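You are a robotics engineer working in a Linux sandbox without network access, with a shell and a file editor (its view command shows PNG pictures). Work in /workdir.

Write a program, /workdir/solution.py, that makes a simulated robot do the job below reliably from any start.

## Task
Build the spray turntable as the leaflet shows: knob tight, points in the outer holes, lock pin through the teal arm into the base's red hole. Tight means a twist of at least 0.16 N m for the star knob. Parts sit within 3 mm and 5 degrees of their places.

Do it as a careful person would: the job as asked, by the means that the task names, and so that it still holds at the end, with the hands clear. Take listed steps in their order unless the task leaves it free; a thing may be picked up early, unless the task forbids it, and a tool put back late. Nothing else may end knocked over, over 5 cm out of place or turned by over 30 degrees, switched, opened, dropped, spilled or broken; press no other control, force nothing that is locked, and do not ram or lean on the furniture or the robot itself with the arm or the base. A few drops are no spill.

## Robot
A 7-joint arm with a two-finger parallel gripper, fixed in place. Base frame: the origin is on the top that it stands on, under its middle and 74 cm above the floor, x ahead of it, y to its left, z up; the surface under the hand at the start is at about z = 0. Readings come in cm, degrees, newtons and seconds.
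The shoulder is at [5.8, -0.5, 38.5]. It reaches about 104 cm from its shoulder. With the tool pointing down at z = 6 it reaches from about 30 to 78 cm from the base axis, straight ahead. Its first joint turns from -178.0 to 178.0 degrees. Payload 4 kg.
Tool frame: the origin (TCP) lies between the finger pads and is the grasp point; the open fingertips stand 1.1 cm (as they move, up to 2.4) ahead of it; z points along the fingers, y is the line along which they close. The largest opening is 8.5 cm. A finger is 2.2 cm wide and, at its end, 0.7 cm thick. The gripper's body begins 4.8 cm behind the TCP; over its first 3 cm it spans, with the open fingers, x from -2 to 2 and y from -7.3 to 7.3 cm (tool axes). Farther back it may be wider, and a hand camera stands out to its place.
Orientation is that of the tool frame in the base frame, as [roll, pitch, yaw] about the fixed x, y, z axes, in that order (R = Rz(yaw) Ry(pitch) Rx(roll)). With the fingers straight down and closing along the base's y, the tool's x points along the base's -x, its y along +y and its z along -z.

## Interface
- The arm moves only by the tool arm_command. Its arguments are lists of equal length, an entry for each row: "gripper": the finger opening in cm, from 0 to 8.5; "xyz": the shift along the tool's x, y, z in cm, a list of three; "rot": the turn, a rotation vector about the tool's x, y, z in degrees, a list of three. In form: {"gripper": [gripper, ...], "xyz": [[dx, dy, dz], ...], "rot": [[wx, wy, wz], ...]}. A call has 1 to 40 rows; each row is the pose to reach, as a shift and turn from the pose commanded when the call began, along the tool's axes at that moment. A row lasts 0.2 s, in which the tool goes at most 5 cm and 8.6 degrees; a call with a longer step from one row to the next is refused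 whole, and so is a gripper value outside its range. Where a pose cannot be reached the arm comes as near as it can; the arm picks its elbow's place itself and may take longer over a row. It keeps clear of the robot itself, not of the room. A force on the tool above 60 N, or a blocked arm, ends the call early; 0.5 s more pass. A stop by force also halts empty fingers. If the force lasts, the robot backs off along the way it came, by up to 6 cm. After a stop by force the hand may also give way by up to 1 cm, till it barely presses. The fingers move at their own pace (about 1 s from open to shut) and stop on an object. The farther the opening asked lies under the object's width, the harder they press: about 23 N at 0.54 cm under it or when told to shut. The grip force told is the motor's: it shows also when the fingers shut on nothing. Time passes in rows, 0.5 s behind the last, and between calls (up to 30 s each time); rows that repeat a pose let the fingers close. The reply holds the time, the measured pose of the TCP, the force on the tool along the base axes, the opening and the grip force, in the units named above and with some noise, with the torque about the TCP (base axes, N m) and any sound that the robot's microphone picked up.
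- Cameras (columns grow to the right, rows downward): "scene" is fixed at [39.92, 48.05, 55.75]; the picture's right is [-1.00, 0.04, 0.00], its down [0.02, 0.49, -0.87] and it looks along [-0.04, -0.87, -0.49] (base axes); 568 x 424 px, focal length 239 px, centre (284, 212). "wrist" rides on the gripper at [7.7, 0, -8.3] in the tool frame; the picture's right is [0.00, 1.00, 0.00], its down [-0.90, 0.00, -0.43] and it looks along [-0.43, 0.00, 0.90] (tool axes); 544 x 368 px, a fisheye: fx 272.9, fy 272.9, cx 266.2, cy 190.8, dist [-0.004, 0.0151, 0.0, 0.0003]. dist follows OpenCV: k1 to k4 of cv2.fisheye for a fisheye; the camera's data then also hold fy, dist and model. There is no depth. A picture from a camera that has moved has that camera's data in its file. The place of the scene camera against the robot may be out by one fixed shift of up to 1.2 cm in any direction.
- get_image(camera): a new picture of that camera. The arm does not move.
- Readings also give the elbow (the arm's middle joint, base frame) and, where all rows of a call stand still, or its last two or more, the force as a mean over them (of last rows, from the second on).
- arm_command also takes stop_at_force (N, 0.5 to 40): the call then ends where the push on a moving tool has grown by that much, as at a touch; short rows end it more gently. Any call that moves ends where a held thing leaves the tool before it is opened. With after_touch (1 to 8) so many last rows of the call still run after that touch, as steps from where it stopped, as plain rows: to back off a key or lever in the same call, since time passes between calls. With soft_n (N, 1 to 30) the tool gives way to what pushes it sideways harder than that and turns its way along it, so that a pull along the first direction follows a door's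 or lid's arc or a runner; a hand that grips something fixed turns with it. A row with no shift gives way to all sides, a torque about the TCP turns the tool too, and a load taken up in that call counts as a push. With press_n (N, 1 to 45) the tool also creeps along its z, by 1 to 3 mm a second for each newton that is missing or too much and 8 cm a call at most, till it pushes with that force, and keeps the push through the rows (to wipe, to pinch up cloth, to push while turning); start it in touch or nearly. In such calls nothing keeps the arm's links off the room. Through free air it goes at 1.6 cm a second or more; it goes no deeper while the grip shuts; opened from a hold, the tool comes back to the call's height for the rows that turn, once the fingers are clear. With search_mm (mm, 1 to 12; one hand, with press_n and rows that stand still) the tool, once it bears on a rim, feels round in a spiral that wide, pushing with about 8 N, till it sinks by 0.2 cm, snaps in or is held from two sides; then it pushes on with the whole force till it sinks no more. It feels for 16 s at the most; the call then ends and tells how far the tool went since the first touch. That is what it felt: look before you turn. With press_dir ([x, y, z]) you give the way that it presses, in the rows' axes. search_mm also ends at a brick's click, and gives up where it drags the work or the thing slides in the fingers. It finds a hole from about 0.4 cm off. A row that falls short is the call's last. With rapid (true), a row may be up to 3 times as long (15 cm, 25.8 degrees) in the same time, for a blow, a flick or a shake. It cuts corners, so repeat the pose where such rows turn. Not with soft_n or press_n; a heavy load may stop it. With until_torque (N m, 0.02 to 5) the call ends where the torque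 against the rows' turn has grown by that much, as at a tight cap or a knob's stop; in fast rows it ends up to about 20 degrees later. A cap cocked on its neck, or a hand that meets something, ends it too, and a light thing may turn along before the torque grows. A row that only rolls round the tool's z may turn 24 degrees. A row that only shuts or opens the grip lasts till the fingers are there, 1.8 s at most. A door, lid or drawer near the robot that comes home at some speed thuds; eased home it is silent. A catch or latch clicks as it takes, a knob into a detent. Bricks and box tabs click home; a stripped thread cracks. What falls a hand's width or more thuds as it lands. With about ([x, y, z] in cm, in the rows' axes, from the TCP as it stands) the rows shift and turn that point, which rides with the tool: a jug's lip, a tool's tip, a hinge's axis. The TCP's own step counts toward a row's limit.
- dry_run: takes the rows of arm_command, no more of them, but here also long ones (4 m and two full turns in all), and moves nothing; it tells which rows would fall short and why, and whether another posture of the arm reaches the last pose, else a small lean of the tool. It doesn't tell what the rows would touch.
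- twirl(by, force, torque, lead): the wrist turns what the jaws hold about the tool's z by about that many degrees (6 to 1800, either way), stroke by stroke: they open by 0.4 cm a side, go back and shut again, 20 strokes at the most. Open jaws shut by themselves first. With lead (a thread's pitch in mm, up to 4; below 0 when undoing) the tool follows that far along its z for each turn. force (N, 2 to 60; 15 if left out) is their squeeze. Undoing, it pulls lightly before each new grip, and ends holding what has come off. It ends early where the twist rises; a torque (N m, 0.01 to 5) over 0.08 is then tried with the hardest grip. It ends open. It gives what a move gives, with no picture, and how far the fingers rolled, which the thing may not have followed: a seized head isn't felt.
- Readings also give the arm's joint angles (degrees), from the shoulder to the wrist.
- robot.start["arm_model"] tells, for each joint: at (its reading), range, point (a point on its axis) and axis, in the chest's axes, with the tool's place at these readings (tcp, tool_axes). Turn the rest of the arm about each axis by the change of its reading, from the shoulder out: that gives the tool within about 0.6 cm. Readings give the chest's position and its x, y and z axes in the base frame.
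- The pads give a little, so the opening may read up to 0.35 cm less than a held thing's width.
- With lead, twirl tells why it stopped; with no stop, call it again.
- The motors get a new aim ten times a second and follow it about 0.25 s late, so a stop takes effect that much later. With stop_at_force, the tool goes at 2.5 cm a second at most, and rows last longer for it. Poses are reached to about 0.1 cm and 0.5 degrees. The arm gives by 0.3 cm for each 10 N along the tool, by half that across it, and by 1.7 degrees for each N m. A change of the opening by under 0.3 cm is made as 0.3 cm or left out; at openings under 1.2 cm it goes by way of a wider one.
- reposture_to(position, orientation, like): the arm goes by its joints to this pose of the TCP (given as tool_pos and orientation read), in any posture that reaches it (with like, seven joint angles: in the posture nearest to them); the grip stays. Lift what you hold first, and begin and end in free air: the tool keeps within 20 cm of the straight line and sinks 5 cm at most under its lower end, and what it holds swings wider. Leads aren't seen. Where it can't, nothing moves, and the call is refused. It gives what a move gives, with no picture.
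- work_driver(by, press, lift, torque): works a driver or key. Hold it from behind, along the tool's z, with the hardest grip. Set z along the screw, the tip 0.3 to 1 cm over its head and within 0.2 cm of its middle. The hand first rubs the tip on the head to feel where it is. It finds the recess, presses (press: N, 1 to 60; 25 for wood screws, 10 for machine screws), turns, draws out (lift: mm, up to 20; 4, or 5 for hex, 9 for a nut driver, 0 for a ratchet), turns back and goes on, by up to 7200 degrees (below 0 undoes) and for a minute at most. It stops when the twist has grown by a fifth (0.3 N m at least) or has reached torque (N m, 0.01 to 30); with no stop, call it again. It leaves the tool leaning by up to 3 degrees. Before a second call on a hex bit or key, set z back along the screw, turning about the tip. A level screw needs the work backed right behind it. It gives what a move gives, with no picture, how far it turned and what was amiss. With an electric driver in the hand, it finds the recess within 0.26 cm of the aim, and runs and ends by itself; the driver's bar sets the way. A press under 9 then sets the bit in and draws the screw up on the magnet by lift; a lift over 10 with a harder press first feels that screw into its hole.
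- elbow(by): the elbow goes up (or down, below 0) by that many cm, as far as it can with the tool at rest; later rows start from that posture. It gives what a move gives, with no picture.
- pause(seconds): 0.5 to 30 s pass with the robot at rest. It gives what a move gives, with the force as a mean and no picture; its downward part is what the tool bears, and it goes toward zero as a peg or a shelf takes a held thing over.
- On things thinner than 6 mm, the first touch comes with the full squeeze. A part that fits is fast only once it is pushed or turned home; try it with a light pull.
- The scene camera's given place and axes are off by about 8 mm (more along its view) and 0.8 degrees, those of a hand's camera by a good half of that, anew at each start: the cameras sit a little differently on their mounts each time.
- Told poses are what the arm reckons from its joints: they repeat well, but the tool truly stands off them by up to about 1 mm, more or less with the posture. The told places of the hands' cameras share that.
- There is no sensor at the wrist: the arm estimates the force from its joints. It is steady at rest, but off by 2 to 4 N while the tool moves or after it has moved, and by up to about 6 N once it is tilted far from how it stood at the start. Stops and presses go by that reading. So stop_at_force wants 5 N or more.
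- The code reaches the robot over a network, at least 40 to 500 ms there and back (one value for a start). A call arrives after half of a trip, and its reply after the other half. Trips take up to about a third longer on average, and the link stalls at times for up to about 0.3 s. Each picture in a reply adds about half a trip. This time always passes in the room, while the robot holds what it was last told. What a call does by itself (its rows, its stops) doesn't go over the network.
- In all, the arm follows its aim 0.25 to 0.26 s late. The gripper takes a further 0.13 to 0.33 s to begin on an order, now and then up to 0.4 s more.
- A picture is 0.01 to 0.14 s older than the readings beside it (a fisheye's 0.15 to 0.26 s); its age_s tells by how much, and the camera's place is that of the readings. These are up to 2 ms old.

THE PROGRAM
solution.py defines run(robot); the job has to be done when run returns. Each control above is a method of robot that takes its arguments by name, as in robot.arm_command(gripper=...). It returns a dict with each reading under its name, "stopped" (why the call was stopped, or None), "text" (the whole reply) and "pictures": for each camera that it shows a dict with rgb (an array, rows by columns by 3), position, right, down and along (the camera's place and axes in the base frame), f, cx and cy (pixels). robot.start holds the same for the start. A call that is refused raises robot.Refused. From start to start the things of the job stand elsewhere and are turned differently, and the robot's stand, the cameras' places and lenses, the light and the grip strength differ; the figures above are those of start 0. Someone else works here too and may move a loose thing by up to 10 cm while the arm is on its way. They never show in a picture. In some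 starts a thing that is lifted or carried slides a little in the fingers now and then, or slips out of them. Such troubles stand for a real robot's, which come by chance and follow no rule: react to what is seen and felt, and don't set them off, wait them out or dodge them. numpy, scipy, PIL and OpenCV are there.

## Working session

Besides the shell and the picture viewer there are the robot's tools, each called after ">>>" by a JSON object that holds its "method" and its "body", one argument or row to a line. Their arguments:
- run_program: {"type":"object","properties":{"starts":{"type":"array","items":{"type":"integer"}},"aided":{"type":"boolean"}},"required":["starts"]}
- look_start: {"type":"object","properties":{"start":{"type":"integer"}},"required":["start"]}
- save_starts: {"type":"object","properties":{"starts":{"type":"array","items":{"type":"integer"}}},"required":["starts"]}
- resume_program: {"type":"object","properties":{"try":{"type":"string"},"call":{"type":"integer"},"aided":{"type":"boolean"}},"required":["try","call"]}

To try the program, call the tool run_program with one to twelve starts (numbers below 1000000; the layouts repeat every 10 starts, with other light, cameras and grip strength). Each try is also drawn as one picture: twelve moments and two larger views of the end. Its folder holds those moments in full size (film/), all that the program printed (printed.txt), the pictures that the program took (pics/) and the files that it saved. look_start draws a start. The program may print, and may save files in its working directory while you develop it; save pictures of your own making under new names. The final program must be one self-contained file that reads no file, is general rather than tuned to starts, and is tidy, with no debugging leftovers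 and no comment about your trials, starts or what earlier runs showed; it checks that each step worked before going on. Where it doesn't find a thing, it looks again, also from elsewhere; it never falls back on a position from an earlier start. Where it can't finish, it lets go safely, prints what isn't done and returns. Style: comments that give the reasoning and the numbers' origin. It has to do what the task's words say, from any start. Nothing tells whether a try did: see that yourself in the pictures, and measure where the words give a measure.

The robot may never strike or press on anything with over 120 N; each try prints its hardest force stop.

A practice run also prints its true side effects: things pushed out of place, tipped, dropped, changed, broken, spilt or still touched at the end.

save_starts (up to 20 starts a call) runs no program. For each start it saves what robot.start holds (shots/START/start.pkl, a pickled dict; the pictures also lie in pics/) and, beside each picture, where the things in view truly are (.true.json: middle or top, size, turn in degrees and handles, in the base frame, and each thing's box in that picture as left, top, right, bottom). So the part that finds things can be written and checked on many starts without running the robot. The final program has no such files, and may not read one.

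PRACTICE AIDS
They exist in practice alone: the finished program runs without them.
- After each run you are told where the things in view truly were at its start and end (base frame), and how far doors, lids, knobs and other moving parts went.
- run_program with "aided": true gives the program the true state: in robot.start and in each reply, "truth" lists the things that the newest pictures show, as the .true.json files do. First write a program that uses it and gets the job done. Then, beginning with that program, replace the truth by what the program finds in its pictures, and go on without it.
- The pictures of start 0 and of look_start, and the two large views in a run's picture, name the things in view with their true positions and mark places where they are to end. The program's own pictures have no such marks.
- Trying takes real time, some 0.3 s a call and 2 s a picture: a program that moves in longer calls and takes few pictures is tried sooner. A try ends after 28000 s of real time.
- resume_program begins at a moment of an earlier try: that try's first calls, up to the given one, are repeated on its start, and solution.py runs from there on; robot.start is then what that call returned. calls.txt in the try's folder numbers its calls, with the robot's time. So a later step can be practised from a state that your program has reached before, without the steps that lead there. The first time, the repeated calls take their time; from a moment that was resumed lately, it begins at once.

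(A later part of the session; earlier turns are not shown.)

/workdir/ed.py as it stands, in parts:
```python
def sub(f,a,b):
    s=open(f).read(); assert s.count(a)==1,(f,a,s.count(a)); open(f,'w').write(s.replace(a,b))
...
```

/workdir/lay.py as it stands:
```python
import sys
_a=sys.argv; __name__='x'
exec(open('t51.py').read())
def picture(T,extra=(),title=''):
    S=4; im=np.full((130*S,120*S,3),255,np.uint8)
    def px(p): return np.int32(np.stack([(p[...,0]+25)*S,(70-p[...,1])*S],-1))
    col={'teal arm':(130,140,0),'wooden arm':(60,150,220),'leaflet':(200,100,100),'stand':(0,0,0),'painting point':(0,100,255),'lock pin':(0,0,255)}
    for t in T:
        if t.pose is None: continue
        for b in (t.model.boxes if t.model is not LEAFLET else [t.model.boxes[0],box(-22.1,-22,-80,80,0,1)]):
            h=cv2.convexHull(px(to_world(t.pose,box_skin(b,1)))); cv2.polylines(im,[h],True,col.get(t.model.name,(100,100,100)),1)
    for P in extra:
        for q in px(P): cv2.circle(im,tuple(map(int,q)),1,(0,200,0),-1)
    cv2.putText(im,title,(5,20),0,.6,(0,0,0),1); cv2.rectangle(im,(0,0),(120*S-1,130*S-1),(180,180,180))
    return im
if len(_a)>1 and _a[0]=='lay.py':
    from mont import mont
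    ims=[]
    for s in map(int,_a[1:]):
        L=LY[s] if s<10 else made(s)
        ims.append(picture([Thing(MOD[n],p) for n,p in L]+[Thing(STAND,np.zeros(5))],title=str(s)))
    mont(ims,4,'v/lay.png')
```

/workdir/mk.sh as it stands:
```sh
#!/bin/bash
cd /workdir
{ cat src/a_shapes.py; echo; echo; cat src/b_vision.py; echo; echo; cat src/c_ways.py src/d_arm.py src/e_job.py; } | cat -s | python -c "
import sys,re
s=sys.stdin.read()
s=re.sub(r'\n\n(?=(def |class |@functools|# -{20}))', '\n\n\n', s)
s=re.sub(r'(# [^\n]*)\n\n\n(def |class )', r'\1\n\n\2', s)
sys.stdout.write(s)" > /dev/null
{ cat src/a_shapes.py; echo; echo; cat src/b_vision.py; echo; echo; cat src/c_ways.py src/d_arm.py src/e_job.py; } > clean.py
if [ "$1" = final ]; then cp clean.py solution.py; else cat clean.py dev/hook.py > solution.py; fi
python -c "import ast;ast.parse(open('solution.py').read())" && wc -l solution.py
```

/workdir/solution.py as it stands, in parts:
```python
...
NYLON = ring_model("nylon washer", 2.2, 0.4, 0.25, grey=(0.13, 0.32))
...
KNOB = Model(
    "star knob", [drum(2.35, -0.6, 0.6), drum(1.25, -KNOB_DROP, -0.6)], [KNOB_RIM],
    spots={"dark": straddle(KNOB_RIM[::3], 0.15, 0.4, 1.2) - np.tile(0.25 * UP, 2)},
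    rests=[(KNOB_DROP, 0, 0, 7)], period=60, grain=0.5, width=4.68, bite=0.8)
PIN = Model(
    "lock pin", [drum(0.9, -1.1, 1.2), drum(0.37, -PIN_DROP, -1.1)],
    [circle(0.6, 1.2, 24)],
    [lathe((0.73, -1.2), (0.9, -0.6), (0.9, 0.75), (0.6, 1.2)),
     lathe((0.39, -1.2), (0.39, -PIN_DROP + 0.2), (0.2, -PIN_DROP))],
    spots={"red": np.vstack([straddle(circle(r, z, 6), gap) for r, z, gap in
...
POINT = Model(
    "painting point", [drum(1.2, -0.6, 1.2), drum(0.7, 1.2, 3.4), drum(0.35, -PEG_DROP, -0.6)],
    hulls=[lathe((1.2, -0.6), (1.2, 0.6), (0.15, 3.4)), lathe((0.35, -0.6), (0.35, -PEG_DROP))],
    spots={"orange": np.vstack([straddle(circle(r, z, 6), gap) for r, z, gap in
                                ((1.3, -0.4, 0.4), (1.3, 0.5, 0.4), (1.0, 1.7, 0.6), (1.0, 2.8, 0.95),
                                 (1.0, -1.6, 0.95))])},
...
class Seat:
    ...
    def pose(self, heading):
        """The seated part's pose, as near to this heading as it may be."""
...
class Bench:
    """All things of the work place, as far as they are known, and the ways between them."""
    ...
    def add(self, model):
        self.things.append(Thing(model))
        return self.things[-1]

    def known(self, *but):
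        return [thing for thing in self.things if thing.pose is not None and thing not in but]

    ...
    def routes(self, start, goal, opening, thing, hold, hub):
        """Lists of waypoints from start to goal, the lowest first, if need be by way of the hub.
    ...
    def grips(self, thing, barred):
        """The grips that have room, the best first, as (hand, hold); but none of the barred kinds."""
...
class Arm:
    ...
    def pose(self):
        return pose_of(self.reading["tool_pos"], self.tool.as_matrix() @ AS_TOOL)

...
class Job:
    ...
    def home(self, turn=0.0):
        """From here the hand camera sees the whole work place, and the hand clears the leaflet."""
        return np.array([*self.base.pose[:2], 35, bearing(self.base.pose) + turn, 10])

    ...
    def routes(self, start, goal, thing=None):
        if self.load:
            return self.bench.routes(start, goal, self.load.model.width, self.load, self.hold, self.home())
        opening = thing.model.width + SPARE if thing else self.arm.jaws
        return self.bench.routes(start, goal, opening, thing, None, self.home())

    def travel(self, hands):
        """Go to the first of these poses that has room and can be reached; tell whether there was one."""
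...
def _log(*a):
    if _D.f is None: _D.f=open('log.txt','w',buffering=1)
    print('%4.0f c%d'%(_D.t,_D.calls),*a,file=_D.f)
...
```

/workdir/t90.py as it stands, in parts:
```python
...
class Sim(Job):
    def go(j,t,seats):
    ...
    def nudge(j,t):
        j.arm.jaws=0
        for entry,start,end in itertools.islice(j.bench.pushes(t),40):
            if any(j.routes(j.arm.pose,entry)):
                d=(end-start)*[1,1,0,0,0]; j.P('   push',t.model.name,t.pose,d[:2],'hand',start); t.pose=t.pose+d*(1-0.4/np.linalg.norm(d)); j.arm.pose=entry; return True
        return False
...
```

```bash
cd /workdir && tail -n +331 src/e_job.py
```

```text
    def make_room(self):
        """Where the cross would hit the leaflet, nudge that back, by well under the 5 cm allowed."""
        leaflet = self.leaflet.pose
        cross = np.vstack([to_local(leaflet, to_world(moved(self.base.pose, up=CROSS_TOP - 0.9, turn=turn), TEAL.skin))
                           for turn in (0, 90)])
        gap = np.min(cross[:, 0] - SHEET[0] * cross[:, 2] / SHEET[2], where=np.abs(cross[:, 1]) < 22, initial=9)
        if gap > 0.8:
            return
        self.arm.set_jaws(2.4)
        # Fingertips 3 cm over the table meet the sheet when the TCP is 0.4 cm behind its lower edge.
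        if self.travel(moved(leaflet, 3.5, up=5.4, turn=turn) for turn in (0, 180)):
            start = self.arm.pose
            self.arm.move(start - [*(3.9 + min(2 - gap, 3.2)) * level(leaflet[3]), 0, 0], touch=20)
            self.arm.move(start)
            self.survey()

    def deliveries(self, thing, hand, hold, seats):
        """Ways on which a thing, so held, gets to one of the seats, as (way, seat, fall)."""
        for landing, seat, fall in self.bench.landings(thing, hold, seats, thing is self.load)[:10]:
            ways = self.bench.routes(hand, landing, thing.model.width, thing, hold, self.home())
            for way in itertools.islice(ways, 3):
                yield way, seat, fall

    def plan(self, thing, seats, barred):
        """A way to a grip from which the thing can be taken to one of the seats, and its hold; or None.
        The kinds of hold that fit none of the seats are added to the barred ones."""
        tried = collections.Counter()
        for hand, hold in self.bench.grips(thing, barred):
            # Grips that hold the thing alike land alike: a few of each kind are enough.
            kind = kind_of(hold)
            tried[kind] += 1
            if kind in barred or tried[kind] > 3:
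                continue
            if not self.bench.landings(thing, hold, seats):
                barred.add(kind)
                continue
            approach = None
            for onward, _, _ in self.deliveries(thing, hand, hold, seats):
                approach = approach or next(filter(self.arm.reaches, itertools.islice(
                    self.routes(self.arm.pose, hand, thing), 3)), None)
                if not approach:
                    break
                if self.arm.reaches(approach + onward):
                    return approach, hold
            if len(tried.keys() - barred) > 60:
                break

    def berths(self, thing, seats):
        """Places on the table that a part can be brought to, and from there to one of the seats, if any."""
        here, barred = thing.pose, set()

        def leads_on(pose):
            thing.pose = pose
            onward = not seats or self.plan(thing, seats, barred)
            thing.pose = here
            return onward

        poses = filter(leads_on, itertools.islice(self.bench.berths(thing, self.base.pose), 900))
        for _ in range(5 * any(self.bench.grips(thing, ()))):
            berths = [Seat(Thing(None, pose), pose[2], -0.5, 0.3, turn=0) for pose in itertools.islice(poses, 6)]
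            if berths and self.plan(thing, berths, set()):
                return berths

    def park(self, thing, seats=()):
        """Set a part down in a better place; tell whether there was one."""
        berths = self.berths(thing, seats)
        if berths:
            self.pick(thing, berths)
            self.deliver(berths)
        return bool(berths)

    def pick(self, thing, seats):
        model = thing.model
        for _ in range(7):
            way, hold = self.plan(thing, seats, set()) or (None, None)
            if way:
                thing.pose = carried(way[-1], hold)
                self.arm.jaws = model.width + SPARE
                self.arm.move(*way[:-1])
                if self.spot(thing) < 0.6:
                    break
            elif not (seats[0].anchor.model and self.park(thing, seats) or self.nudge(thing)):
                self.mistakes.append((model, thing.pose))
                thing.lose()
                raise Setback(f"there is no way to take the {model.name} to its place from where it lies")
        else:
            raise Setback(f"no grip on the {model.name} stands a closer look")
        # The last looks come when the fingertips are just above the thing.
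        rise = 0.8 + model.bite + (model.width / 2 if abs(thing.pose[4]) > 45 else model.skin[:, 2].max())
        for _ in range(3):
            self.arm.move(moved(hand_for(thing.pose, hold), up=rise))
            if self.spot(thing) < 0.3:
                break
        else:
            raise Setback(f"the {model.name} is not found twice in the same place")
        grip = hand_for(thing.pose, hold)
        self.arm.move(moved(grip, up=rise))
        # A ring that lies flat on its ground is so low that the fingertips have to brush that ground.
        sink = 0.22 * (model in RINGS and self.bench.gaps(grip[None], hand_skin(model.width), thing).min() < 0.2)
        if self.lower(moved(grip, up=-sink), 10) > 0.25 + sink:
            raise Setback(f"the fingers met something beside the {model.name}")
        self.arm.set_jaws(0)
        width = self.arm.opening
        if abs(width - model.width) > (0.2 if model in RINGS else 0.5):
            self.arm.set_jaws(min(max(model.width, width) + SPARE, 8.5))
            raise Setback(f"the jaws shut to {width:.1f} cm, which is not the {model.name}'s width")
        self.load, self.source = thing, Seat(Thing(None, thing.pose), thing.pose[2], 4.0, 0.3, turn=0)
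        self.grasp = self.hold = hold_of(self.arm.pose, thing.pose) * [1, 0, 1, 0, 1]

    def nudge(self, thing):
        """Push a part that the fingers can't get round into the open; tell whether there was a way."""
        self.arm.jaws = 0
        for entry, start, end in itertools.islice(self.bench.pushes(thing), 40):
            for way in itertools.islice(self.routes(self.arm.pose, entry), 3):
                if self.arm.reaches(way + [start, end]):
                    self.arm.move(*way)
                    # If a close look shows it otherwise, it may not need the push at all.
                    if self.spot(thing) < 0.6:
                        self.arm.move((entry + start) / 2)
                        if self.lower(start, 10) < 0.25:
                            self.arm.move(end, touch=10)
                            thing.pose = thing.pose + (self.arm.pose - start) * [1, 1, 0, 0, 0]
                        self.arm.move(start, entry)
                    return True
        return False

    def check_grip(self):
        if self.arm.opening < self.load.model.width - 0.9:
            thing, self.load = self.load, None
            thing.pose = carried(self.arm.pose, self.hold)
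            # Lost right over its seat, it may have fallen into place.
            if self.unchecked and apart(thing.pose, self.unchecked[1].pose(0)) > 3:
                self.unchecked = None
            thing.lose()
            raise Setback(f"the {thing.model.name} has left the fingers")

    def deliver(self, seats):
        """Carry the load over one of the seats, put it in and let go."""
        thing = self.load
        # After two misses the pictures are taken to be a little off, and the aim is varied.
        for aside in ((0, 0), (0, 0), (-0.12, 0), (0.12, 0), (0, 0.12), (0, -0.12)):
            way, seat, fall = next((option for option in self.deliveries(thing, self.arm.pose, self.hold, seats)
                                    if self.arm.reaches(option[0])), (None, None, None))
            if way is None:
                raise Setback(f"there is no way to the {thing.model.name}'s place with this grip")
            self.unchecked = (thing, seat) if seat.anchor.model else None
            self.arm.move(*way[:-1])
            hand = self.line_up(seat, carried(way[-1], self.hold)[3], fall)
            if hand is not None:
                hand, above = moved(hand, *aside), self.arm.pose[2]
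                self.arm.move(at_height(hand, above - 2.5 * bool(seat.along)))
                if (self.lock if seat is self.lock_hole else self.insert)(hand) and self.straighten(seat):
                    self.let_go()
                    # A hand that leans steeply may only get out the way that it came.
                    if not any(self.routes(self.arm.pose, self.home())):
                        self.arm.move(*way[-2:0:-1])
                    return
                self.arm.move(at_height(self.arm.pose, above))
                self.look()
        raise Setback(f"the {thing.model.name} doesn't go in")

    def line_up(self, seat, heading, fall):
        """Bring the load just over its seat. Returns the hand's pose for letting go, or None if
        the load has slid so far that the way has to be planned anew."""
        planned = self.hold
        # From lower down a peg would hide its hole.
        hover = seat.mouth + (3.2 if seat.along else 0.7) - self.load.model.skin[:, 2].min()
        for round_ in range(4):
            # The load and its seat are measured in one picture, so that the arm's own errors cancel.
            self.track(seat, self.look())
            above, hand = (hand_for(at_height(seat.pose(heading), z), self.hold) for z in (hover, seat.height + fall))
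            if (np.abs(self.hold - planned) > [0.5, 1, 0.5, 9, 5]).any() or np.isinf(strain(hand, 1.5)):
                return None
            if round_ and (np.abs(wrap(above - self.arm.pose)) < [0.15, 0.15, 0.9, 3, 3]).all():
                break
            self.arm.move(above)
        return hand

    def insert(self, hand):
        """Lower the load into its seat; tell whether it went all the way."""
        if self.lower(hand) < 0.25:
            return True
        # The notches catch at two heights. An arm is gripped off its middle, so a firm push would tip it.
        # The long pin would only pivot in the pads: it has to be aimed anew.
        for _ in range(0 if self.load.model is PIN else 3):
            self.arm.feel_in(3 if self.load.model in BARS else 8)
            if self.lower(at_height(self.arm.pose, hand[2])) < 0.25:
                return True
        return False

    def straighten(self, seat):
        """An arm that catches pivots in the pads and lets the hand go on down, which only a picture
        shows. If it is a little askew, level it and push it home; tell whether it then lies right."""
        if self.load.model not in BARS or not seat.anchor.model:
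            return True
        self.look()
        x, y, z, heading, lean = self.load.pose
        if 1.5 < abs(lean) < 6:
            self.lower(hand_for(np.array([x, y, seat.height, heading, 0]), self.hold), 10)
            self.look()
        return abs(self.load.pose[4]) < 3 and self.load.pose[2] < seat.height + 0.3

    def lock(self, hand):
        """Put the pin through the teal arm, swing the cross with it and feel for the red hole."""
        through = hand[2] + DISC_TOP + 0.5 - (carried(hand, self.hold)[2] - PIN_DROP)
        if not self.insert(at_height(hand, through)):
            return False
        start, axis = at_height(self.arm.pose, through), self.base.pose
        pin, swung = carried(start, self.hold)[:3] - axis[:3], 0
        off = wrap(axis[3] - self.teal.pose[3])

        def swing(angle):
            return start + [*(Rotation.from_euler("z", angle, degrees=True).apply(pin) - pin), 0, 0]

        # The pin's tip finds the hole from 0.15 cm off, which is 1.6 degrees of the cross.
        for angle in off + 2.5 * np.array([0, 1, -1, 2, -2, 3, -3, 4, -4, 5, -5]):
            self.arm.move(*map(swing, np.linspace(swung, angle, int(abs(angle - swung) / 8) + 2)), touch=12)
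            for bar in (self.teal, self.wood):
                bar.pose = moved(bar.pose, turn=angle - swung)
            swung = angle
            if self.lower(at_height(self.arm.pose, hand[2])) < 0.4:
                return True
            self.arm.move(at_height(self.arm.pose, through))
        return False

    def let_go(self):
        thing, self.load = self.load, None
        thing.pose = carried(self.arm.pose, self.hold)
        self.arm.set_jaws(thing.model.width + SPARE - 0.3)
        self.arm.move(moved(self.arm.pose, up=max(4, CARRY + 2.5 - self.arm.pose[2])))

    def put_back(self):
        """Return the load to where it came from, or else set it down on a free spot of the table."""
        try:
            self.deliver([self.source])
        except Setback:
            if self.load:
                self.set_down()
        self.unchecked = None

    def set_down(self):
        self.rise()
        skin = self.skin()
        spots = [self.base.pose[:3] + distance * level(side) for distance in (16, 24, 32) for side in range(0, 360, 30)]
        hands = np.array([[*spot, bearing(spot) + turn, 0] for spot in spots for turn in (0, 45, -45, 90, -90)])
        hands[:, 2] -= skin[:, 2].min()
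        free = (self.bench.gaps(hands, skin, self.load)[:, 1:].min(1) > 1.5) & np.isfinite(strain(hands))
        if not self.travel(moved(hand, up=CARRY) for hand in hands[free]):
            raise Setback(f"there is no room to set the {self.load.model.name} down")
        self.lower(at_height(self.arm.pose, hands[0, 2]))
        self.let_go()

    # The steps -------------------------------------------------------------------------------

    def accept(self):
        """The part that left the hand at a seat, if it is seen to sit there."""
        (thing, seat), known = self.unchecked, self.unchecked[0].pose
        thing.seat, thing.pose = seat, seat.pose((thing.last_seen if known is None else known)[3])
        good = False
        try:
            good = self.confirm(thing)
            self.unchecked = None
        finally:
            if not good:
                thing.seat = None
                thing.lose()
        if not good:
            raise Setback(f"the {thing.model.name} is not seen in its place")
        return thing

    def install(self, model, seats):
        seats = [seat for seat in seats if all(thing.seat is not seat for thing in self.fitted())]
        loose = [thing for thing in self.all(model) if not thing.seat]
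        if self.load and self.load.model is not model:
            self.put_back()
        # The bare hub looks much like a race: a part is only looked for in its seat if it is nowhere else.
        if not self.load and (not self.unchecked or all(
                thing.pose is not None and apart(thing.pose, self.unchecked[1].pose(0)) > 3 for thing in loose)):
            # A point that lies needs the most room to be put in, so it gets the first choice.
            thing = min(loose, key=lambda thing: (
                np.inf if thing.pose is None else apart(thing.pose, self.base.pose) - abs(thing.pose[4])))
            if thing.pose is None:
                self.seek(thing)
            if model in BARS:
                for other in self.bench.covered(self.base.pose):
                    self.park(other)
            self.pick(thing, seats)
        if self.load:
            self.deliver(seats)
        return self.accept()

    def tighten(self):
        """Take the knob anew, squarely, and turn it until the twist rises."""
        knob = self.knob
        self.arm.jaws = KNOB.width + SPARE
        # This grip is deep enough for the knob's whole way down the thread.
        height = KNOB_TIGHT - KNOB.bite + tip_reach(KNOB.width)
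        grip = np.array([*self.base.pose[:2], height, bearing(self.base.pose), 0])
        if not self.travel([moved(grip, up=4)]):
            raise Setback("there is no way to the knob")
        self.track_turntable([self.look()])
        grip[:2] = self.base.pose[:2]
        self.arm.move(moved(grip, up=4))
        if self.lower(grip, 10) > 0.25:
            raise Setback("the fingers met something beside the knob")
        for _ in range(8 * 360 // STROKE):
            self.arm.move(moved(grip, turn=STROKE / 2))
            if self.arm.twist(STROKE, TWIST, PITCH):
                break
        else:
            raise Setback("the knob turns without getting tight")
        self.arm.move(moved(self.arm.pose, up=4.5))
        knob.seat = Seat(self.base, KNOB_TIGHT, STUD_TOP)
        if not self.confirm(knob):
            raise Setback("the knob is not down on the washer")
        return knob

    def recover(self, attempt):
        if self.load:
            try:
                self.check_grip()
            except Setback as trouble:
                print(f"  {trouble}")
        self.rise()
        if self.load and attempt % 2:
            self.put_back()
        self.survey(attempt)

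    def persist(self, name):
        for attempt in range(ATTEMPTS):
            try:
                if attempt:
                    self.recover(attempt - 1)
                self.done[name] = self.steps[name]()
                return
            except Setback as trouble:
                print(f"{name}: {trouble}")
        raise Setback(f"{name} failed {ATTEMPTS} times")

    def build(self):
        self.begin()
        self.make_room()
        for _ in range(2):
            for name in self.steps:
                if name not in self.done:
                    self.persist(name)
            # The pin and the points only stand in their holes: a last look shows that they still do.
            views = self.survey()
            for name, thing in list(self.done.items()):
                if thing.model in (PIN, POINT) and not (self.sits(thing, views) or self.confirm(thing)):
                    thing.seat = None
                    thing.lose()
                    del self.done[name]
            if len(self.done) == len(self.steps):
                return

    def withdraw(self):
        """End with an empty hand, clear of the work."""
        if self.load:
            self.rise()
            self.put_back()
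        if self.leaflet.pose is not None and self.arm.pose[2] < 30:
            self.rise()
            self.travel([self.home()])


def run(robot):
    job = Job(robot)
    for part in (job.build, job.withdraw):
        try:
            part()
        except Setback as trouble:
            print(f"Stopped: {trouble}.")
    left = [name for name in job.steps if name not in job.done]
    print("Not done: " + ", ".join(left) + "." if left else "The turntable is built.")
```

```bash
cd /workdir && cat t90.py; echo ------; cat t91.py; echo ------; cat dev/hook.py; echo -----; cat dev/drop.py; ls v | grep fail
```

```text
# offline planner test, one layout per task, with time limit
import sys,signal,io,os
_args=sys.argv; sys.argv=['x']
exec(open('lay.py').read())
from multiprocessing import Pool; __name__='__main__'
def made2(seed):
    L=made(seed); g=np.random.default_rng(seed+999); U=g.uniform; D=dict(L)
    T=[Thing(MOD[n],p) for n,p in L[:6]]+[Thing(STAND,np.zeros(5))]
    k=[i for i,(n,p) in enumerate(L) if n=='painting point'][0]; lying=U()<0.6
    while 1:
        p=np.array([*(D['point block'][:3]+U(10,22)*level(U(0,360)))[:2],1.33 if lying else 2.1,U(0,360),111*lying])
        if 25<apart(p,0*p)<78 and all(o.distance(to_world(p,POINT.skin)).min()>1.5 for o in T) and apart(p,D['base'])>13 and to_local(D['leaflet'],p[:3])[0]>3: break
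    L[k]=('painting point',p); return L
class TO(Exception): pass
def alarm(*a): raise TO()
class Sim(Job):
    def go(j,t,seats):
        for _ in range(6):
            r=j.plan(t,seats,set())
            if r: break
            if not (seats[0].anchor.model and j.park(t,seats) or j.nudge(t)): return False
        else: return False
        way,hold=r
        w2,seat,fall=next(j.deliveries(t,way[-1],hold,seats))
        t.pose=seat.pose(carried(w2[-1],hold)[3]); j.arm.jaws=t.model.width+SPARE-0.3
        if seat.anchor.model: t.seat=seat
        j.arm.pose=moved(w2[-1],up=max(4,CARRY+2.5-w2[-1][2])); j.arm.pose=j.arm.pose if any(j.routes(j.arm.pose,j.home())) else w2[1]
        return brief(*r)+f' place {w2[-1]}'
    def park(j,t,seats=()):
        t0=time.time(); B=j.berths(t,seats); here=t.pose
        if not B: j.P('   NOPARK',t.model.name,here,'early'*(not seats),'%.0fs'%(time.time()-t0)); return False
        r=j.go(t,B); j.P('   park',t.model.name,'early'*(not seats),here,'->',t.pose,r,'%.0fs'%(time.time()-t0)); return True
    def nudge(j,t):
        j.arm.jaws=0
        for entry,start,end in itertools.islice(j.bench.pushes(t),40):
            if any(j.routes(j.arm.pose,entry)):
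                d=(end-start)*[1,1,0,0,0]; j.P('   push',t.model.name,t.pose,d[:2],'hand',start); t.pose=t.pose+d*(1-0.4/np.linalg.norm(d)); j.arm.pose=entry; return True
        return False
def one(s):
    out=[]; P=lambda *a:out.append(' '.join(map(str,a)))
    j=Sim(R()); j.P=P; j.arm=FA(); T0=time.time()
    for n,p in LY[s][:] if s<10 else made2(s):
        if n!='stand':
            t=next(t for t in j.bench.things if t.model.name==n and t.pose is None); t.pose=p.copy()
    j.arm.pose=j.home(); signal.signal(signal.SIGALRM,alarm)
    lf=j.leaflet.pose
    cross=np.vstack([to_local(lf,to_world(moved(j.base.pose,up=CROSS_TOP-0.9,turn=turn),TEAL.skin)) for turn in (0,90)])
    gap=np.min(cross[:,0]-SHEET[0]*cross[:,2]/SHEET[2],where=np.abs(cross[:,1])<22,initial=9)
    if gap<0.8: j.leaflet.pose=moved(lf,-min(2-gap,3.2)); P('   leaflet pushed, gap %.1f'%gap)
    for name,f in list(j.steps.items())[:int(os.environ.get('STEPS',99))]:
        if not hasattr(f,'args'): continue
        model,seats=f.args
        t0=time.time(); seats=[x for x in seats if all(t.seat is not x for t in j.fitted())]
        t=min([t for t in j.all(model) if not t.seat],key=lambda t:apart(t.pose,j.base.pose)-abs(t.pose[4]))
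        here=t.pose; r=None
        signal.alarm(LIMIT)
        try:
            if model in BARS:
                for o in j.bench.covered(j.base.pose): j.park(o)
            r=j.go(t,seats)
        except TO: P('   TIMEOUT'); t.pose=here; r=None
        signal.alarm(0)
        if not r:
            P('   FAIL',name,t.pose,'%.1fs'%(time.time()-t0),'hand',j.arm.pose)
            pickle.dump(([(x.model.name,x.pose,bool(x.seat)) for x in j.bench.things],j.arm.pose,name,j.bench.things.index(t),[x.pose(0) for x in seats]),open(f'v/fail_{s}.pkl','wb'))
            cv2.imwrite(f'v/fail_{s}.png',picture(j.bench.things,[np.array([x.pose(0) for x in seats]),t.pose[None]],f'{s} {name}'))
            break
        if model is TEAL: t.pose[3]=j.base.pose[3]
    print('\n'.join(['layout %d %.0fs'%(s,time.time()-T0)]+out),flush=True)
LIMIT=int(os.environ.get('LIMIT',100))
if _args[0]=='t90.py':
    S=range(int(_args[1]),int(_args[2])) if len(_args)==3 and ',' not in _args[1] else eval(_args[1])
    with Pool(2) as p: list(p.imap_unordered(one,S))
------
import sys
_args=sys.argv; sys.argv=['x']
exec(open('lay.py').read())
def load(s):
    T,hand,name,k,_=pickle.load(open(f'v/fail_{s}.pkl','rb'))
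    j=Job(R()); j.arm=FA(); j.arm.pose=hand
    for t,(n,p,seat) in zip(j.bench.things,T):
        t.pose=p; t.seat=Seat(j.base,p[2],0) if seat else None
    return j,j.bench.things[k],j.steps[name].args[1]
------


# ---- development hook (not part of the final program) ----
import pickle, time, traceback
np.set_printoptions(precision=2, suppress=True, linewidth=200)
_NAMES={'turntable base':(BASE,-4.1),'lower cross arm':(TEAL,0),'upper cross arm':(WOOD,0),'bearing race':(RACE,0),'roller cage':(CAGE,0),'nylon washer':(NYLON,0),'star knob':(KNOB,.8),'lock pin':(PIN,2.7),'painting point':(POINT,-.7),'point block':(BLOCK,-1.2),'bearing board':(BOARD,-.8)}
class _D: truth=[]; n=0; calls=0; job=None; t0=time.time(); f=None; t=0
def _log(*a):
    if _D.f is None: _D.f=open('log.txt','w',buffering=1)
    print('%4.0f c%d'%(_D.t,_D.calls),*a,file=_D.f)
def _err(model,pose):
    if pose is None: return 'none'
    c=[t for t in _D.truth if _NAMES.get(t['name'],[0])[0] is model]
    if not c: return str(pose)
    t=min(c,key=lambda t:np.linalg.norm(np.array(t['centre'])-pose[:3]))
    e=pose[:3]-_NAMES[t['name']][1]*axes(pose)[:,2]-t['centre']
    return f"{pose} err{e}"+(f" a{(pose[3]-t['yaw']+model.period/2)%model.period-model.period/2:.1f}" if model.period>60 else '')+f" tilt{t.get('tilt')}"
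class _Robot:
    def __init__(s,r): s.r=r; s.start=r.start; s.Refused=r.Refused
    def __getattr__(s,name):
        def f(**kw):
            _D.calls+=1
            try: r=getattr(s.r,name)(**kw)
            except s.r.Refused as e: _log('REFUSED',name,e); raise
            _D.t=r.get('time_s',_D.t)
            if name=='get_image':
                _D.n+=1; _D.truth=r.get('truth',[]); j=_D.job
                r['dev']=dict(mount=j.mount,opening=j.arm.opening,load=j.load and j.load.model.name,hold=j.hold,things=[(t.model.name,t.pose,bool(t.seat)) for t in j.bench.things])
                pickle.dump(r,open('%03d.pkl'%_D.n,'wb')); _log('  pic',_D.n)
            elif name=='dry_run':
                if 'short' in r['text']: _log('  dry',r['text'][:150])
            else:
                extra=[l[:170] for l in r['text'].split('\n') if not l.startswith(('hardest','stops so','time_s','tool_pos','orient','contact_f','moment','opening','finger_f','joint','elbow','chest','mean force'))]
                if extra or name!='arm_command' or 'stop_at_force' in kw or 'press_n' in kw:
                    _log('  ',name[:5],{k:v for k,v in kw.items() if k in('stop_at_force','press_n','by')},r['tool_pos'],'F',r['contact_force'],'o',r['opening'],np.round(r['joint angles']).astype(int),extra or '')
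                _D.side=max(getattr(_D,'side',0),abs((r['elbow']-SHOULDER)@level(posture(pose_of(r['tool_pos'],Rotation.from_euler('xyz',r['orientation'],degrees=True).as_matrix()@AS_TOOL))[0]+90)))
            return r
        return f
def _wrap(cls,name,after):
    old=getattr(cls,name)
    def f(self,*a,**k):
        t=time.process_time()
        try: r=old(self,*a,**k)
        except Setback as e: _log('SETBACK in',name,e); raise
        if r is None and name=='plan' if not isinstance(r,(np.ndarray,np.generic)) else False: return r
        _log(name,after(self,r,*a),'(%.0fs)'%(time.process_time()-t) if time.process_time()-t>2 else ''); return r
    setattr(cls,name,f)
_wrap(Job,'take_stock',lambda s,r,*a:'mount %s\n'%s.mount+'\n'.join('        %s %s'%(t.model.name,_err(t.model,t.pose)) for t in s.bench.things[1:] if not t.seat))
_wrap(Job,'spot',lambda s,r,t:f'{t.model.name} {r:.2f} '+_err(t.model,t.pose))
_wrap(Job,'measure_hold',lambda s,r,v:f's{r:.2f} {s.hold} '+_err(s.load.model,s.load.pose))
_wrap(Job,'track',lambda s,r,seat,v:_err(seat.anchor.model,seat.anchor.pose) if seat.anchor.model else '')
_wrap(Job,'plan',lambda s,r,t,*a:f'{t.model.name} hand {r[0][-1]} hold {r[1]} n{len(r[0])}' if r else 'noplan')
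_wrap(Job,'berths',lambda s,r,t,*a:f'{t.model.name} {[b.anchor.pose for b in r or []][:2]}')
_wrap(Job,'pick',lambda s,r,*a:f'{s.hold} o{s.arm.opening}')
_wrap(Job,'insert',lambda s,r,hand:f'{r} {s.arm.pose-hand} hand {hand}')
_wrap(Job,'straighten',lambda s,r,seat:f'{r} {s.load.pose}' if s.load.model in BARS else '')
_wrap(Job,'nudge',lambda s,r,t:f'{r} {t.pose}')
_wrap(Job,'seek',lambda s,r,t:_err(t.model,t.pose))
_wrap(Job,'make_room',lambda s,r:f'{s.leaflet.pose}')
_wrap(Job,'confirm',lambda s,r,t:f'{t.model.name} {r} '+_err(t.model,t.pose))
_wrap(Job,'persist',lambda s,r,name:('=================== '+name+' elbow %.0f'%_D.side,setattr(_D,'side',0))[0])
_wrap(Job,'put_back',lambda s,r:'')
_wrap(Job,'sits',lambda s,r,t,v:f'{t.model.name} {r} share {_D.fit[1]:.2f} {_D.fit[0]-t.seat.pose(t.pose[3])}')
_fit=fit
def fit(*a,**k):
    _D.fit=_fit(*a,**k); return _D.fit
_init=Job.__init__
def _init2(s,robot): _init(s,robot); _D.job=s
Job.__init__=_init2
_run=run
def run(robot):
    _run(_Robot(robot)); print('real %.0f'%(time.time()-_D.t0))
-----

# ---- development: let parts fall on the way, to practise the recovery ----
_DROP=(NYLON,POINT,PIN,RACE,CAGE)
_deliver=Job.deliver; _fell=set(); _move=Arm.move
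def _deliver2(self,seats):
    t=self.load
    if t.model in _DROP and seats[0].anchor.model and id(t) not in _fell and sum(x.model is t.model and id(x) in _fell for x in self.bench.things)<(2 if t.model is POINT else 1):
        _fell.add(id(t)); g=np.random.default_rng(int(abs(self.mount[0])*1e6)+len(_fell))
        def move(arm,*way,**kw):
            Arm.move=_move
            hands=sweep([arm.pose,*way]); k=int(min(g.integers(2,12),len(hands)-2))
            arm.move(*hands[:k+1]); arm.jaws=t.model.width+1; arm.move(*hands[k+1:k+3]); arm.set_jaws(0)
            _log('DROPPED',t.model.name,arm.pose); raise Setback('let fall for practice')
        Arm.move=move
    try: return _deliver(self,seats)
    finally: Arm.move=_move
Job.deliver=_deliver2
fail_31.pkl
fail_31.png
fail_60.pkl
fail_60.png
fail_72.pkl
fail_72.png
fail_73.pkl
fail_73.png
```

```bash
cd /workdir && ./mk.sh && OMP_NUM_THREADS=1 timeout 500 python t90.py "60,72," 2>&1 | tail -30
```

```text
1875 solution.py
layout 60 100s
   NOPARK painting point [ 46.8   1.7   1.3 265.9 111. ]  71s
   push painting point [ 46.8   1.7   1.3 265.9 111. ] [14.4  0. ] hand [ 43.6   2.7   2.9  90.  -30. ]
layout 72 105s
   park painting point  [ 58.9  39.4   1.3  41.6 111. ] -> [ 51.2  14.    1.3 152.2 111. ] pick [58.6 39.1  3.3 41.6 25. ] hold [-0.5 -1.9 86. ] off 0.5 place [ 51.6  13.8   3.3 152.2  25. ] 2s
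   TIMEOUT
   FAIL painting point 2 [  49.9   53.2    3.  -120.2    0. ] 100.0s hand [43.3 19.4 12.3  0.  71. ]
```

View /workdir/v/fail_60.png

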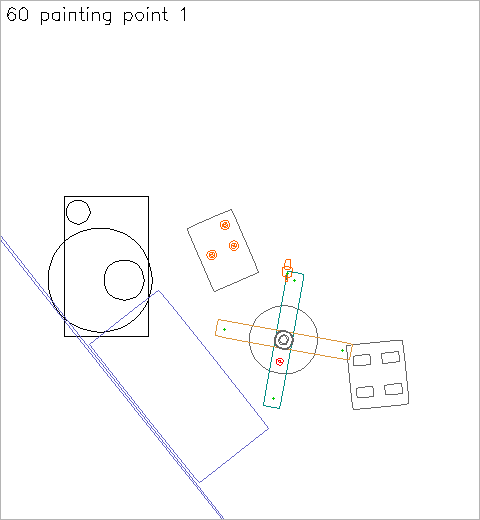

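```bash
cd /workdir && cat ed.py && python - <<'E'
from ed import *
sub(J,'''        model = thing.model
        for _ in range(7):
            way, hold = self.plan''','''        model = thing.model
        # From low down, a hand that leans steeply has no direct way to most grips.
        if abs(self.arm.pose[4]) > 45:
            self.travel([self.home()])
        for _ in range(7):
            way, hold = self.plan''')
s=open('t90.py').read()
s=s.replace("    def go(j,t,seats):\n","    def go(j,t,seats):\n        if abs(j.arm.pose[4])>45 and any(j.routes(j.arm.pose,j.home())): j.arm.pose=j.home()\n")
open('t90.py','w').write(s)
E
cat > dev/park.py <<'E'

# ---- development: park and nudge parts that don't need it, to practise both ----
_cov=Bench.covered; _once=set()
def _covered(self,base):
    r=_cov(self,base); _log('covered',[t.model.name for t in r])
    if 'c' in _once: return r
    _once.add('c')
    L=[t for t in self.known() if not t.seat]
    pts=sorted([t for t in L if t.model is POINT],key=lambda t:t.pose[2])
    return [t for t in L if t.model in (KNOB,PIN,NYLON)]+pts[:1]
Bench.covered=_covered
_pick=Job.pick
def _pick2(self,t,seats):
    if seats[0].anchor.model and t.model in (PIN,NYLON,KNOB) and t.model not in _once and t.pose[2]<2.3:
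        _once.add(t.model); _log('NUDGE',t.model.name,self.nudge(t))
    return _pick(self,t,seats)
Job.pick=_pick2
E
./mk.sh && cat dev/park.py >> solution.py && OMP_NUM_THREADS=1 timeout 400 python t90.py "72," 2>&1 | tail
```

```text
def sub(f,a,b):
    s=open(f).read(); assert s.count(a)==1,(f,a,s.count(a)); open(f,'w').write(s.replace(a,b))
def method(f,name,new):
    """replace a whole method/function"""
    import re
    s=open(f).read(); m=re.search(r'^( *)def '+name+r'\(',s,re.M); assert m,name
    ind=len(m.group(1)); rest=s[m.end():]
    e=re.search(r'\n\n+(?= {0,%d}\S)'%ind,rest)
    end=m.end()+e.start() if e else len(s.rstrip('\n'))
    open(f,'w').write(s[:m.start()]+new.strip('\n')+s[end:])
A,B,C,D,J=[f'src/{n}.py' for n in ('a_shapes','b_vision','c_ways','d_arm','e_job')]
H='dev/hook.py'
1878 solution.py
layout 72 5s
   park painting point  [ 58.9  39.4   1.3  41.6 111. ] -> [ 51.2  14.    1.3 152.2 111. ] pick [58.6 39.1  3.3 41.6 25. ] hold [-0.5 -1.9 86. ] off 0.5 place [ 51.6  13.8   3.3 152.2  25. ] 2s
```

>>> {"method": "run_program", "body": {
  "starts": [230,231,237,234],
  "aided": true
}}

```text
start 230: the program ran to its end; ended at 1085 s after 512 calls; force stops 0; side effects: none; picture: runs/036_start230/film.png
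truly, at the start (base frame, cm): turntable base middle [51.9, -11.7, 4.1], turned -46.0 degrees; bearing race middle [80.2, -18.6, 1.8], turned 170.0 degrees; roller cage middle [78.9, -25.7, 1.9], turned 170.0 degrees; bearing race middle [72.3, -17.1, 1.8], turned 170.0 degrees; lower cross arm middle [63.8, -45.0, 0.9], turned 131.0 degrees; upper cross arm middle [22.6, 0.9, 0.9], turned 132.0 degrees; nylon washer middle [71.0, -24.2, 1.8], turned 170.0 degrees; lock pin middle [35.2, 8.0, 4.4], turned 150.0 degrees; painting point middle [47.8, 7.6, 3.7], turned 150.0 degrees; painting point middle [44.8, 2.4, 3.7], turned 150.0 degrees; painting point middle [43.0, 10.4, 3.7], turned 150.0 degrees; painting point middle [40.0, 5.2, 3.7], turned 150.0 degrees; star knob middle [38.2, 13.1, 3.8], turned 150.0 degrees; point block middle [41.5, 7.8, 1.2], turned 150.0 degrees; bearing board middle [75.6, -21.4, 0.8], turned 170.0 degrees
truly, at the end (base frame, cm): turntable base middle [51.9, -11.7, 4.1], turned -46.0 degrees; lower cross arm middle [51.9, -11.7, 5.4], turned 133.0 degrees; upper cross arm middle [52.0, -11.7, 5.4], turned -137.0 degrees; nylon washer middle [51.9, -11.7, 6.5], turned -104.0 degrees; lock pin middle [55.7, -15.7, 4.5], turned -93.0 degrees; painting point middle [41.6, -0.7, 7.5], turned 135.0 degrees; painting point middle [62.9, -1.4, 7.5], turned 120.0 degrees; painting point middle [62.2, -22.6, 7.5], turned 120.0 degrees; painting point middle [41.1, -22.0, 7.5], turned 60.0 degrees; star knob middle [51.9, -11.7, 8.2], turned 138.0 degrees; point block middle [41.4, 7.8, 1.2], turned 150.0 degrees; bearing board middle [76.2, -21.4, 0.8], turned 170.0 degrees; leaflet middle [26.7, -35.9, 13.3], turned 123.0 degrees
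teal arm: stopped in row 8: the held thing left the tool; the commanded pose is now the measured one
  the lock pin has left the fingers
nylon washer: a close look shows no nylon washer where it was
lock pin: a close look shows no lock pin where it was
The turntable is built.
real 1445

start 231: the program ran to its end; ended at 1163 s after 1595 calls; force stops 0; side effects: none; picture: runs/036_start231/film.png
truly, at the start (base frame, cm): turntable base middle [35.0, 30.0, 4.1], turned 147.0 degrees; bearing race middle [66.2, 47.7, 1.8], turned -169.0 degrees; roller cage middle [67.6, 40.6, 1.9], turned -169.0 degrees; bearing race middle [58.4, 46.2, 1.8], turned -169.0 degrees; lower cross arm middle [67.6, 27.1, 0.9], turned 171.0 degrees; upper cross arm middle [5.0, 26.5, 0.9], turned -180.0 degrees; nylon washer middle [59.7, 39.1, 1.8], turned -169.0 degrees; lock pin middle [-1.8, 34.8, 4.4], turned 173.0 degrees; painting point middle [17.6, 42.9, 2.8], turned 73.0 degrees; painting point middle [9.2, 33.6, 3.7], turned 173.0 degrees; painting point middle [4.4, 40.1, 3.7], turned 173.0 degrees; painting point middle [3.7, 34.2, 3.7], turned 173.0 degrees; star knob middle [-1.1, 40.8, 3.8], turned 173.0 degrees; leaflet middle [41.4, 2.3, 13.3], turned 172.0 degrees
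truly, at the end (base frame, cm): turntable base middle [35.0, 30.0, 4.1], turned 147.0 degrees; lower cross arm middle [35.0, 30.0, 5.4], turned 146.0 degrees; upper cross arm middle [35.0, 30.0, 5.4], turned 56.0 degrees; nylon washer middle [35.0, 30.0, 6.5], turned 151.0 degrees; lock pin middle [30.4, 33.1, 4.5], turned -178.0 degrees; painting point middle [43.3, 42.6, 7.5], turned 45.0 degrees; painting point middle [47.5, 21.7, 7.5], turned 85.0 degrees; painting point middle [26.8, 17.6, 7.5], turned 128.0 degrees; painting point middle [22.5, 38.3, 7.5], turned 143.0 degrees; star knob middle [35.0, 30.0, 8.2], turned 76.0 degrees; leaflet middle [41.4, 2.3, 13.3], turned 172.0 degrees
wooden arm: a close look shows no wooden arm where it was
nylon washer: the nylon washer lies 3 cm from where it was
The turntable is built.
real 3643

start 237: the program ran to its end; ended at 1052 s after 512 calls; force stops 0; side effects: none; picture: runs/036_start237/film.png
truly, at the start (base frame, cm): turntable base middle [46.9, -2.6, 4.1], turned 84.0 degrees; bearing race middle [79.7, -9.0, 1.8], turned 172.0 degrees; roller cage middle [78.7, -16.1, 1.9], turned 172.0 degrees; bearing race middle [71.8, -7.9, 1.8], turned 172.0 degrees; lower cross arm middle [64.8, -28.1, 0.9], turned 122.0 degrees; upper cross arm middle [19.1, 18.0, 0.9], turned 132.0 degrees; nylon washer middle [70.8, -15.1, 1.8], turned 172.0 degrees; lock pin middle [30.6, 21.2, 4.4], turned 154.0 degrees; painting point middle [46.8, 31.3, 1.1], turned -86.0 degrees; painting point middle [40.4, 16.4, 3.7], turned 154.0 degrees; painting point middle [38.1, 24.2, 3.7], turned 154.0 degrees; painting point middle [35.5, 18.8, 3.7], turned 154.0 degrees; star knob middle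 [33.2, 26.6, 3.8], turned 154.0 degrees; leaflet middle [26.6, -22.8, 13.3], turned 121.0 degrees; point block middle [36.8, 21.5, 1.2], turned 154.0 degrees
truly, at the end (base frame, cm): turntable base middle [46.9, -2.6, 4.1], turned 84.0 degrees; lower cross arm middle [47.0, -2.6, 5.4], turned -96.0 degrees; upper cross arm middle [47.0, -2.6, 5.4], turned 174.0 degrees; nylon washer middle [46.9, -2.6, 6.5], turned -90.0 degrees; lock pin middle [47.5, 2.9, 4.5], turned -101.0 degrees; painting point middle [61.9, -4.2, 7.5], turned -87.0 degrees; painting point middle [48.6, 12.3, 7.5], turned 139.0 degrees; painting point middle [32.1, -0.9, 7.5], turned 124.0 degrees; painting point middle [45.3, -17.5, 7.5], turned 94.0 degrees; star knob middle [46.9, -2.6, 8.2], turned 151.0 degrees; leaflet middle [26.6, -22.8, 13.3], turned 121.0 degrees; point block middle [36.8, 21.5, 1.2], turned 154.0 degrees
The turntable is built.
real 1471

start 234: the program ran to its end; ended at 1024 s after 499 calls; force stops 0; side effects: none; picture: runs/036_start234/film.png
truly, at the start (base frame, cm): turntable base middle [44.1, 15.0, 4.1], turned -131.0 degrees; bearing race middle [40.2, -13.9, 1.8], turned 48.0 degrees; roller cage middle [34.8, -9.2, 1.9], turned 48.0 degrees; bearing race middle [45.5, -8.0, 1.8], turned 48.0 degrees; lower cross arm middle [15.6, -7.5, 0.9], turned -127.0 degrees; upper cross arm middle [58.2, 45.0, 0.9], turned 33.0 degrees; nylon washer middle [40.1, -3.2, 1.8], turned 48.0 degrees; lock pin middle [66.2, 37.5, 4.4], turned 66.0 degrees; painting point middle [67.3, 25.0, 3.7], turned 66.0 degrees; painting point middle [61.8, 27.4, 3.7], turned 66.0 degrees; painting point middle [69.5, 30.1, 3.7], turned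 66.0 degrees; painting point middle [64.0, 32.5, 3.7], turned 66.0 degrees; star knob middle [71.7, 35.1, 3.8], turned 66.0 degrees; bearing board middle [40.2, -8.6, 0.8], turned 48.0 degrees
truly, at the end (base frame, cm): turntable base middle [44.1, 15.0, 4.1], turned -131.0 degrees; lower cross arm middle [44.1, 15.0, 5.4], turned -131.0 degrees; upper cross arm middle [44.1, 15.0, 5.4], turned -41.0 degrees; nylon washer middle [44.1, 15.0, 6.5], turned 91.0 degrees; lock pin middle [40.6, 10.9, 4.5], turned 107.0 degrees; painting point middle [34.3, 3.6, 7.5], turned 46.0 degrees; painting point middle [53.9, 26.4, 7.5], turned 67.0 degrees; painting point middle [55.5, 5.2, 7.6], turned 36.0 degrees; painting point middle [32.7, 24.8, 7.4], turned 81.0 degrees; star knob middle [44.1, 15.0, 8.2], turned 47.0 degrees; bearing board middle [40.2, -8.6, 0.8], turned 48.0 degrees; point block middle [66.6, 31.2, 1.2], turned 66.0 degrees
lock pin: a close look shows no lock pin where it was
Stopped: the robot refused a move (it found no way there; nothing moved).
The turntable is built.
real 1381
```

```bash
cd /workdir && cat lg.sh; tail -n 40 runs/036_start234/log.txt | cut -c1-220; echo; grep -n -e NUDGE -e nudge -e covered -e berths -e SETBACK -e "====" runs/036_start234/log.txt | cut -c1-200
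```

```text
#!/bin/bash
# lg.sh run 'from-regex' nlines
awk -v pat="$2" '$0~pat{p=1} p' runs/$1/log.txt | grep -v "^        " | grep -v "SETBACK in install" | awk '/  pic /{pic=$4; next} {if(pic){printf "p%s ",pic; pic=""} print}' | sed -e 's/np.float64//g; s/stopped in row/row/; s/the force on the tool changed by as much as was asked.*/TOUCH/; s/\([0-9]\.[0-9][0-9]\)[0-9]*/\1/g; s/  */ /g; s/painting //' | cut -c1-${4:-170} | head -${3:-60}
 964 c462   pic 86
 964 c462 measure_hold s1.00 [ 0.05 -0.   -1.87 -0.   -0.58] [55.41  4.99 11.62 -0.16 -0.36] err[ 0.01 -0.11  0.12] tilt0 
 964 c462 track [ 44.11  14.95   5.4  318.85   0.  ] err[ 0.01 -0.05 -0.  ] a-0.2 tilt0 
 969 c464    arm_c {'stop_at_force': 7} [55.34, 5.04, 8.82] F [0.3, 0.0, 1.1] o 2.36 [  -7   52  -21   97 -152  -36  151] 
 969 c464 insert True [ 0.   -0.04  0.05  0.3   0.12] hand [55.34  5.08  8.77  0.    0.58] 
 969 c464 straighten  
 974 c467    elbow {'by': 30} [55.37, 5.06, 12.83] F [0.3, 0.0, 0.7] o 3.46 [  -2   46  -13   96 -165  -39  162] ['out of reach, approached as far as the arm can: row 1']
 974 c468   pic 87
 974 c468 track [ 44.12  14.96   5.4  318.63   0.  ] err[ 0.02 -0.04 -0.  ] a-0.4 tilt0 
 974 c468 sits painting point True share 0.95 [ 0.   -0.01  0.03 -0.   -0.  ] 
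 974 c468 confirm painting point True [55.41  5.07  6.9   0.3   0.  ] err[ 0.01 -0.03  0.  ] tilt0 
 974 c468 persist =================== painting point 3 elbow 13 
 974 c470 plan painting point hand [ 47.42 -15.81   4.05 345.     0.  ] hold [ 0.    0.   -1.95  0.    0.  ] n6 
 980 c472    elbow {'by': 30} [52.64, -6.16, 15.28] F [-0.1, 0.8, 0.7] o 3.72 [ -12   40   -7  101 -172  -39  173] ['out of reach, approached as far as the arm can: row 1']
 984 c474    elbow {'by': 30} [47.35, -15.8, 11.81] F [0.7, 1.0, 0.1] o 3.72 [ -28   43  -11  107 -166  -32  173] ['out of reach, approached as far as the arm can: row 1']
 984 c475   pic 88
 984 c475 spot painting point 0.07 [ 47.35 -15.83   2.1  345.    -0.  ] err[-0.05 -0.03 -0.  ] tilt0 
 986 c477   pic 89
 986 c477 spot painting point 0.03 [ 47.35 -15.8    2.1  345.    -0.  ] err[-0.05  0.   -0.  ] tilt0 
 993 c479    arm_c {'stop_at_force': 10} [47.3, -15.82, 4.09] F [0.7, 0.5, 0.4] o 3.72 [ -35   54  -20  107 -140  -26  150] 
 995 c480 pick [ 0.03  0.   -2.   -0.   -0.  ] o2.39 
 999 c483    elbow {'by': 30} [44.24, -7.77, 13.57] F [0.8, 0.9, 1.5] o 2.39 [ -27   39  -22  116 -152  -30  155] ['out of reach, approached as far as the arm can: row 1']
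1004 c485    elbow {'by': 30} [34.22, 3.57, 13.53] F [0.1, -0.3, 0.5] o 2.39 [  -1   30  -11  136 -158  -15  150] ['out of reach, approached as far as the arm can: row 1']
1004 c486   pic 90
1004 c486 measure_hold s0.99 [ 0.04  0.02 -1.98 -0.   -0.2 ] [34.29  3.56 11.56  0.11 -0.13] err[-0.01 -0.04  0.06] tilt1 
1004 c486 track [ 44.12  14.97   5.4  228.91   0.  ] err[ 0.02 -0.03 -0.  ] a-0.1 tilt0 
1006 c488   pic 91
1006 c488 measure_hold s0.99 [ 0.03  0.02 -1.98 -0.   -0.24] [34.32  3.65 11.63  0.09 -0.18] err[ 0.03 -0.05  0.03] tilt1 
1006 c488 track [ 44.16  14.96   5.4  228.93   0.  ] err[ 0.06 -0.04 -0.  ] a-0.1 tilt0 
1011 c490    arm_c {'stop_at_force': 7} [34.25, 3.62, 8.86] F [0.8, 0.7, 1.2] o 2.39 [   4   39   -4  138 -148   -4  141] 
1011 c490 insert True [-0.01 -0.01 -0.02  0.1  -0.04] hand [34.26  3.63  8.88  0.    0.24] 
1011 c490 straighten  
1014 c493   pic 92
1014 c493 track [ 44.14  14.98   5.4  229.35   0.  ] err[ 0.04 -0.02 -0.  ] a0.3 tilt0 
1014 c493 sits painting point True share 0.99 [-0.04  0.01 -0.    0.   -0.  ] 
1014 c493 confirm painting point True [34.31  3.65  6.9   0.1   0.  ] err[0.01 0.05 0.1 ] tilt0 
1014 c493 persist =================== painting point 4 elbow 12 
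1020 c496    elbow {'by': 30} [40.62, 9.75, 26.14] F [0.6, 0.4, 0.6] o 3.46 [  -4   16  -24  120 -168  -39  164] ['out of reach, approached as far as the arm can: row 1']
1024 c498    elbow {'by': 30} [44.2, 15.02, 34.98] F [0.8, 0.3, 1.1] o 3.46 [  -9   14  -38  106 -168  -54  169] ['out of reach, approached as far as the arm can: row 1']
1024 c499 REFUSED reposture_to it found no way there; nothing moved

43:  71 c33 persist =================== lower bearing race elbow 5 
64: 104 c54 persist =================== roller cage elbow 2 
85: 138 c75 persist =================== upper bearing race elbow 2 
86: 138 c75 covered []
88: 138 c77 berths star knob [array([ 55.65,  34.87,   2.2 , 215.08,   0.  ]), array([ 55.65,  -4.96,   2.2 , 174.29,   0.  ])] 
106: 174 c100 berths lock pin [array([ 23.14,  24.31,   0.98, 234.82,  85.  ]), array([ 64.89,  -8.08,   0.98, 172.19,  85.  ])] 
124: 210 c121 berths nylon washer [array([ 53.73, -14.53,   0.2 , 163.07,   0.  ]), array([ 59.54,  -2.14,   0.2 , 177.71,   0.  ])] 
142: 241 c143 berths painting point [array([ 47.39, -15.88,   2.1 , 159.02,   0.  ]), array([ 59.54,  -2.14,   2.1 , 177.71,   0.  ])] 
181: 314 c186 persist =================== teal arm elbow 4 (8s)
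182: 314 c186 covered []
207: 354 c210 persist =================== wooden arm elbow 3 
212: 376 c218 nudge True [ 57.51 -16.67   0.2  -16.8    0.  ] (2s)
213: 376 c218 NUDGE nylon washer True
237: 409 c242 persist =================== nylon washer elbow 2 (4s)
242: 430 c250 nudge True [53.55 38.64  2.2  35.8   0.  ] (2s)
243: 430 c250 NUDGE star knob True
267: 462 c274 persist =================== star knob elbow 4 (3s)
293: 743 c335 persist =================== tightening the knob elbow 8 
295: 751 c339 SETBACK in spot a close look shows no lock pin where it was
296: 751 c339 SETBACK in nudge a close look shows no lock pin where it was
338: 839 c387 persist =================== lock pin elbow 31 (10s)
367: 892 c418 persist =================== painting point 1 elbow 28 
392: 931 c442 persist =================== painting point 2 elbow 14 
418: 974 c468 persist =================== painting point 3 elbow 13 
443:1014 c493 persist =================== painting point 4 elbow 12 
```

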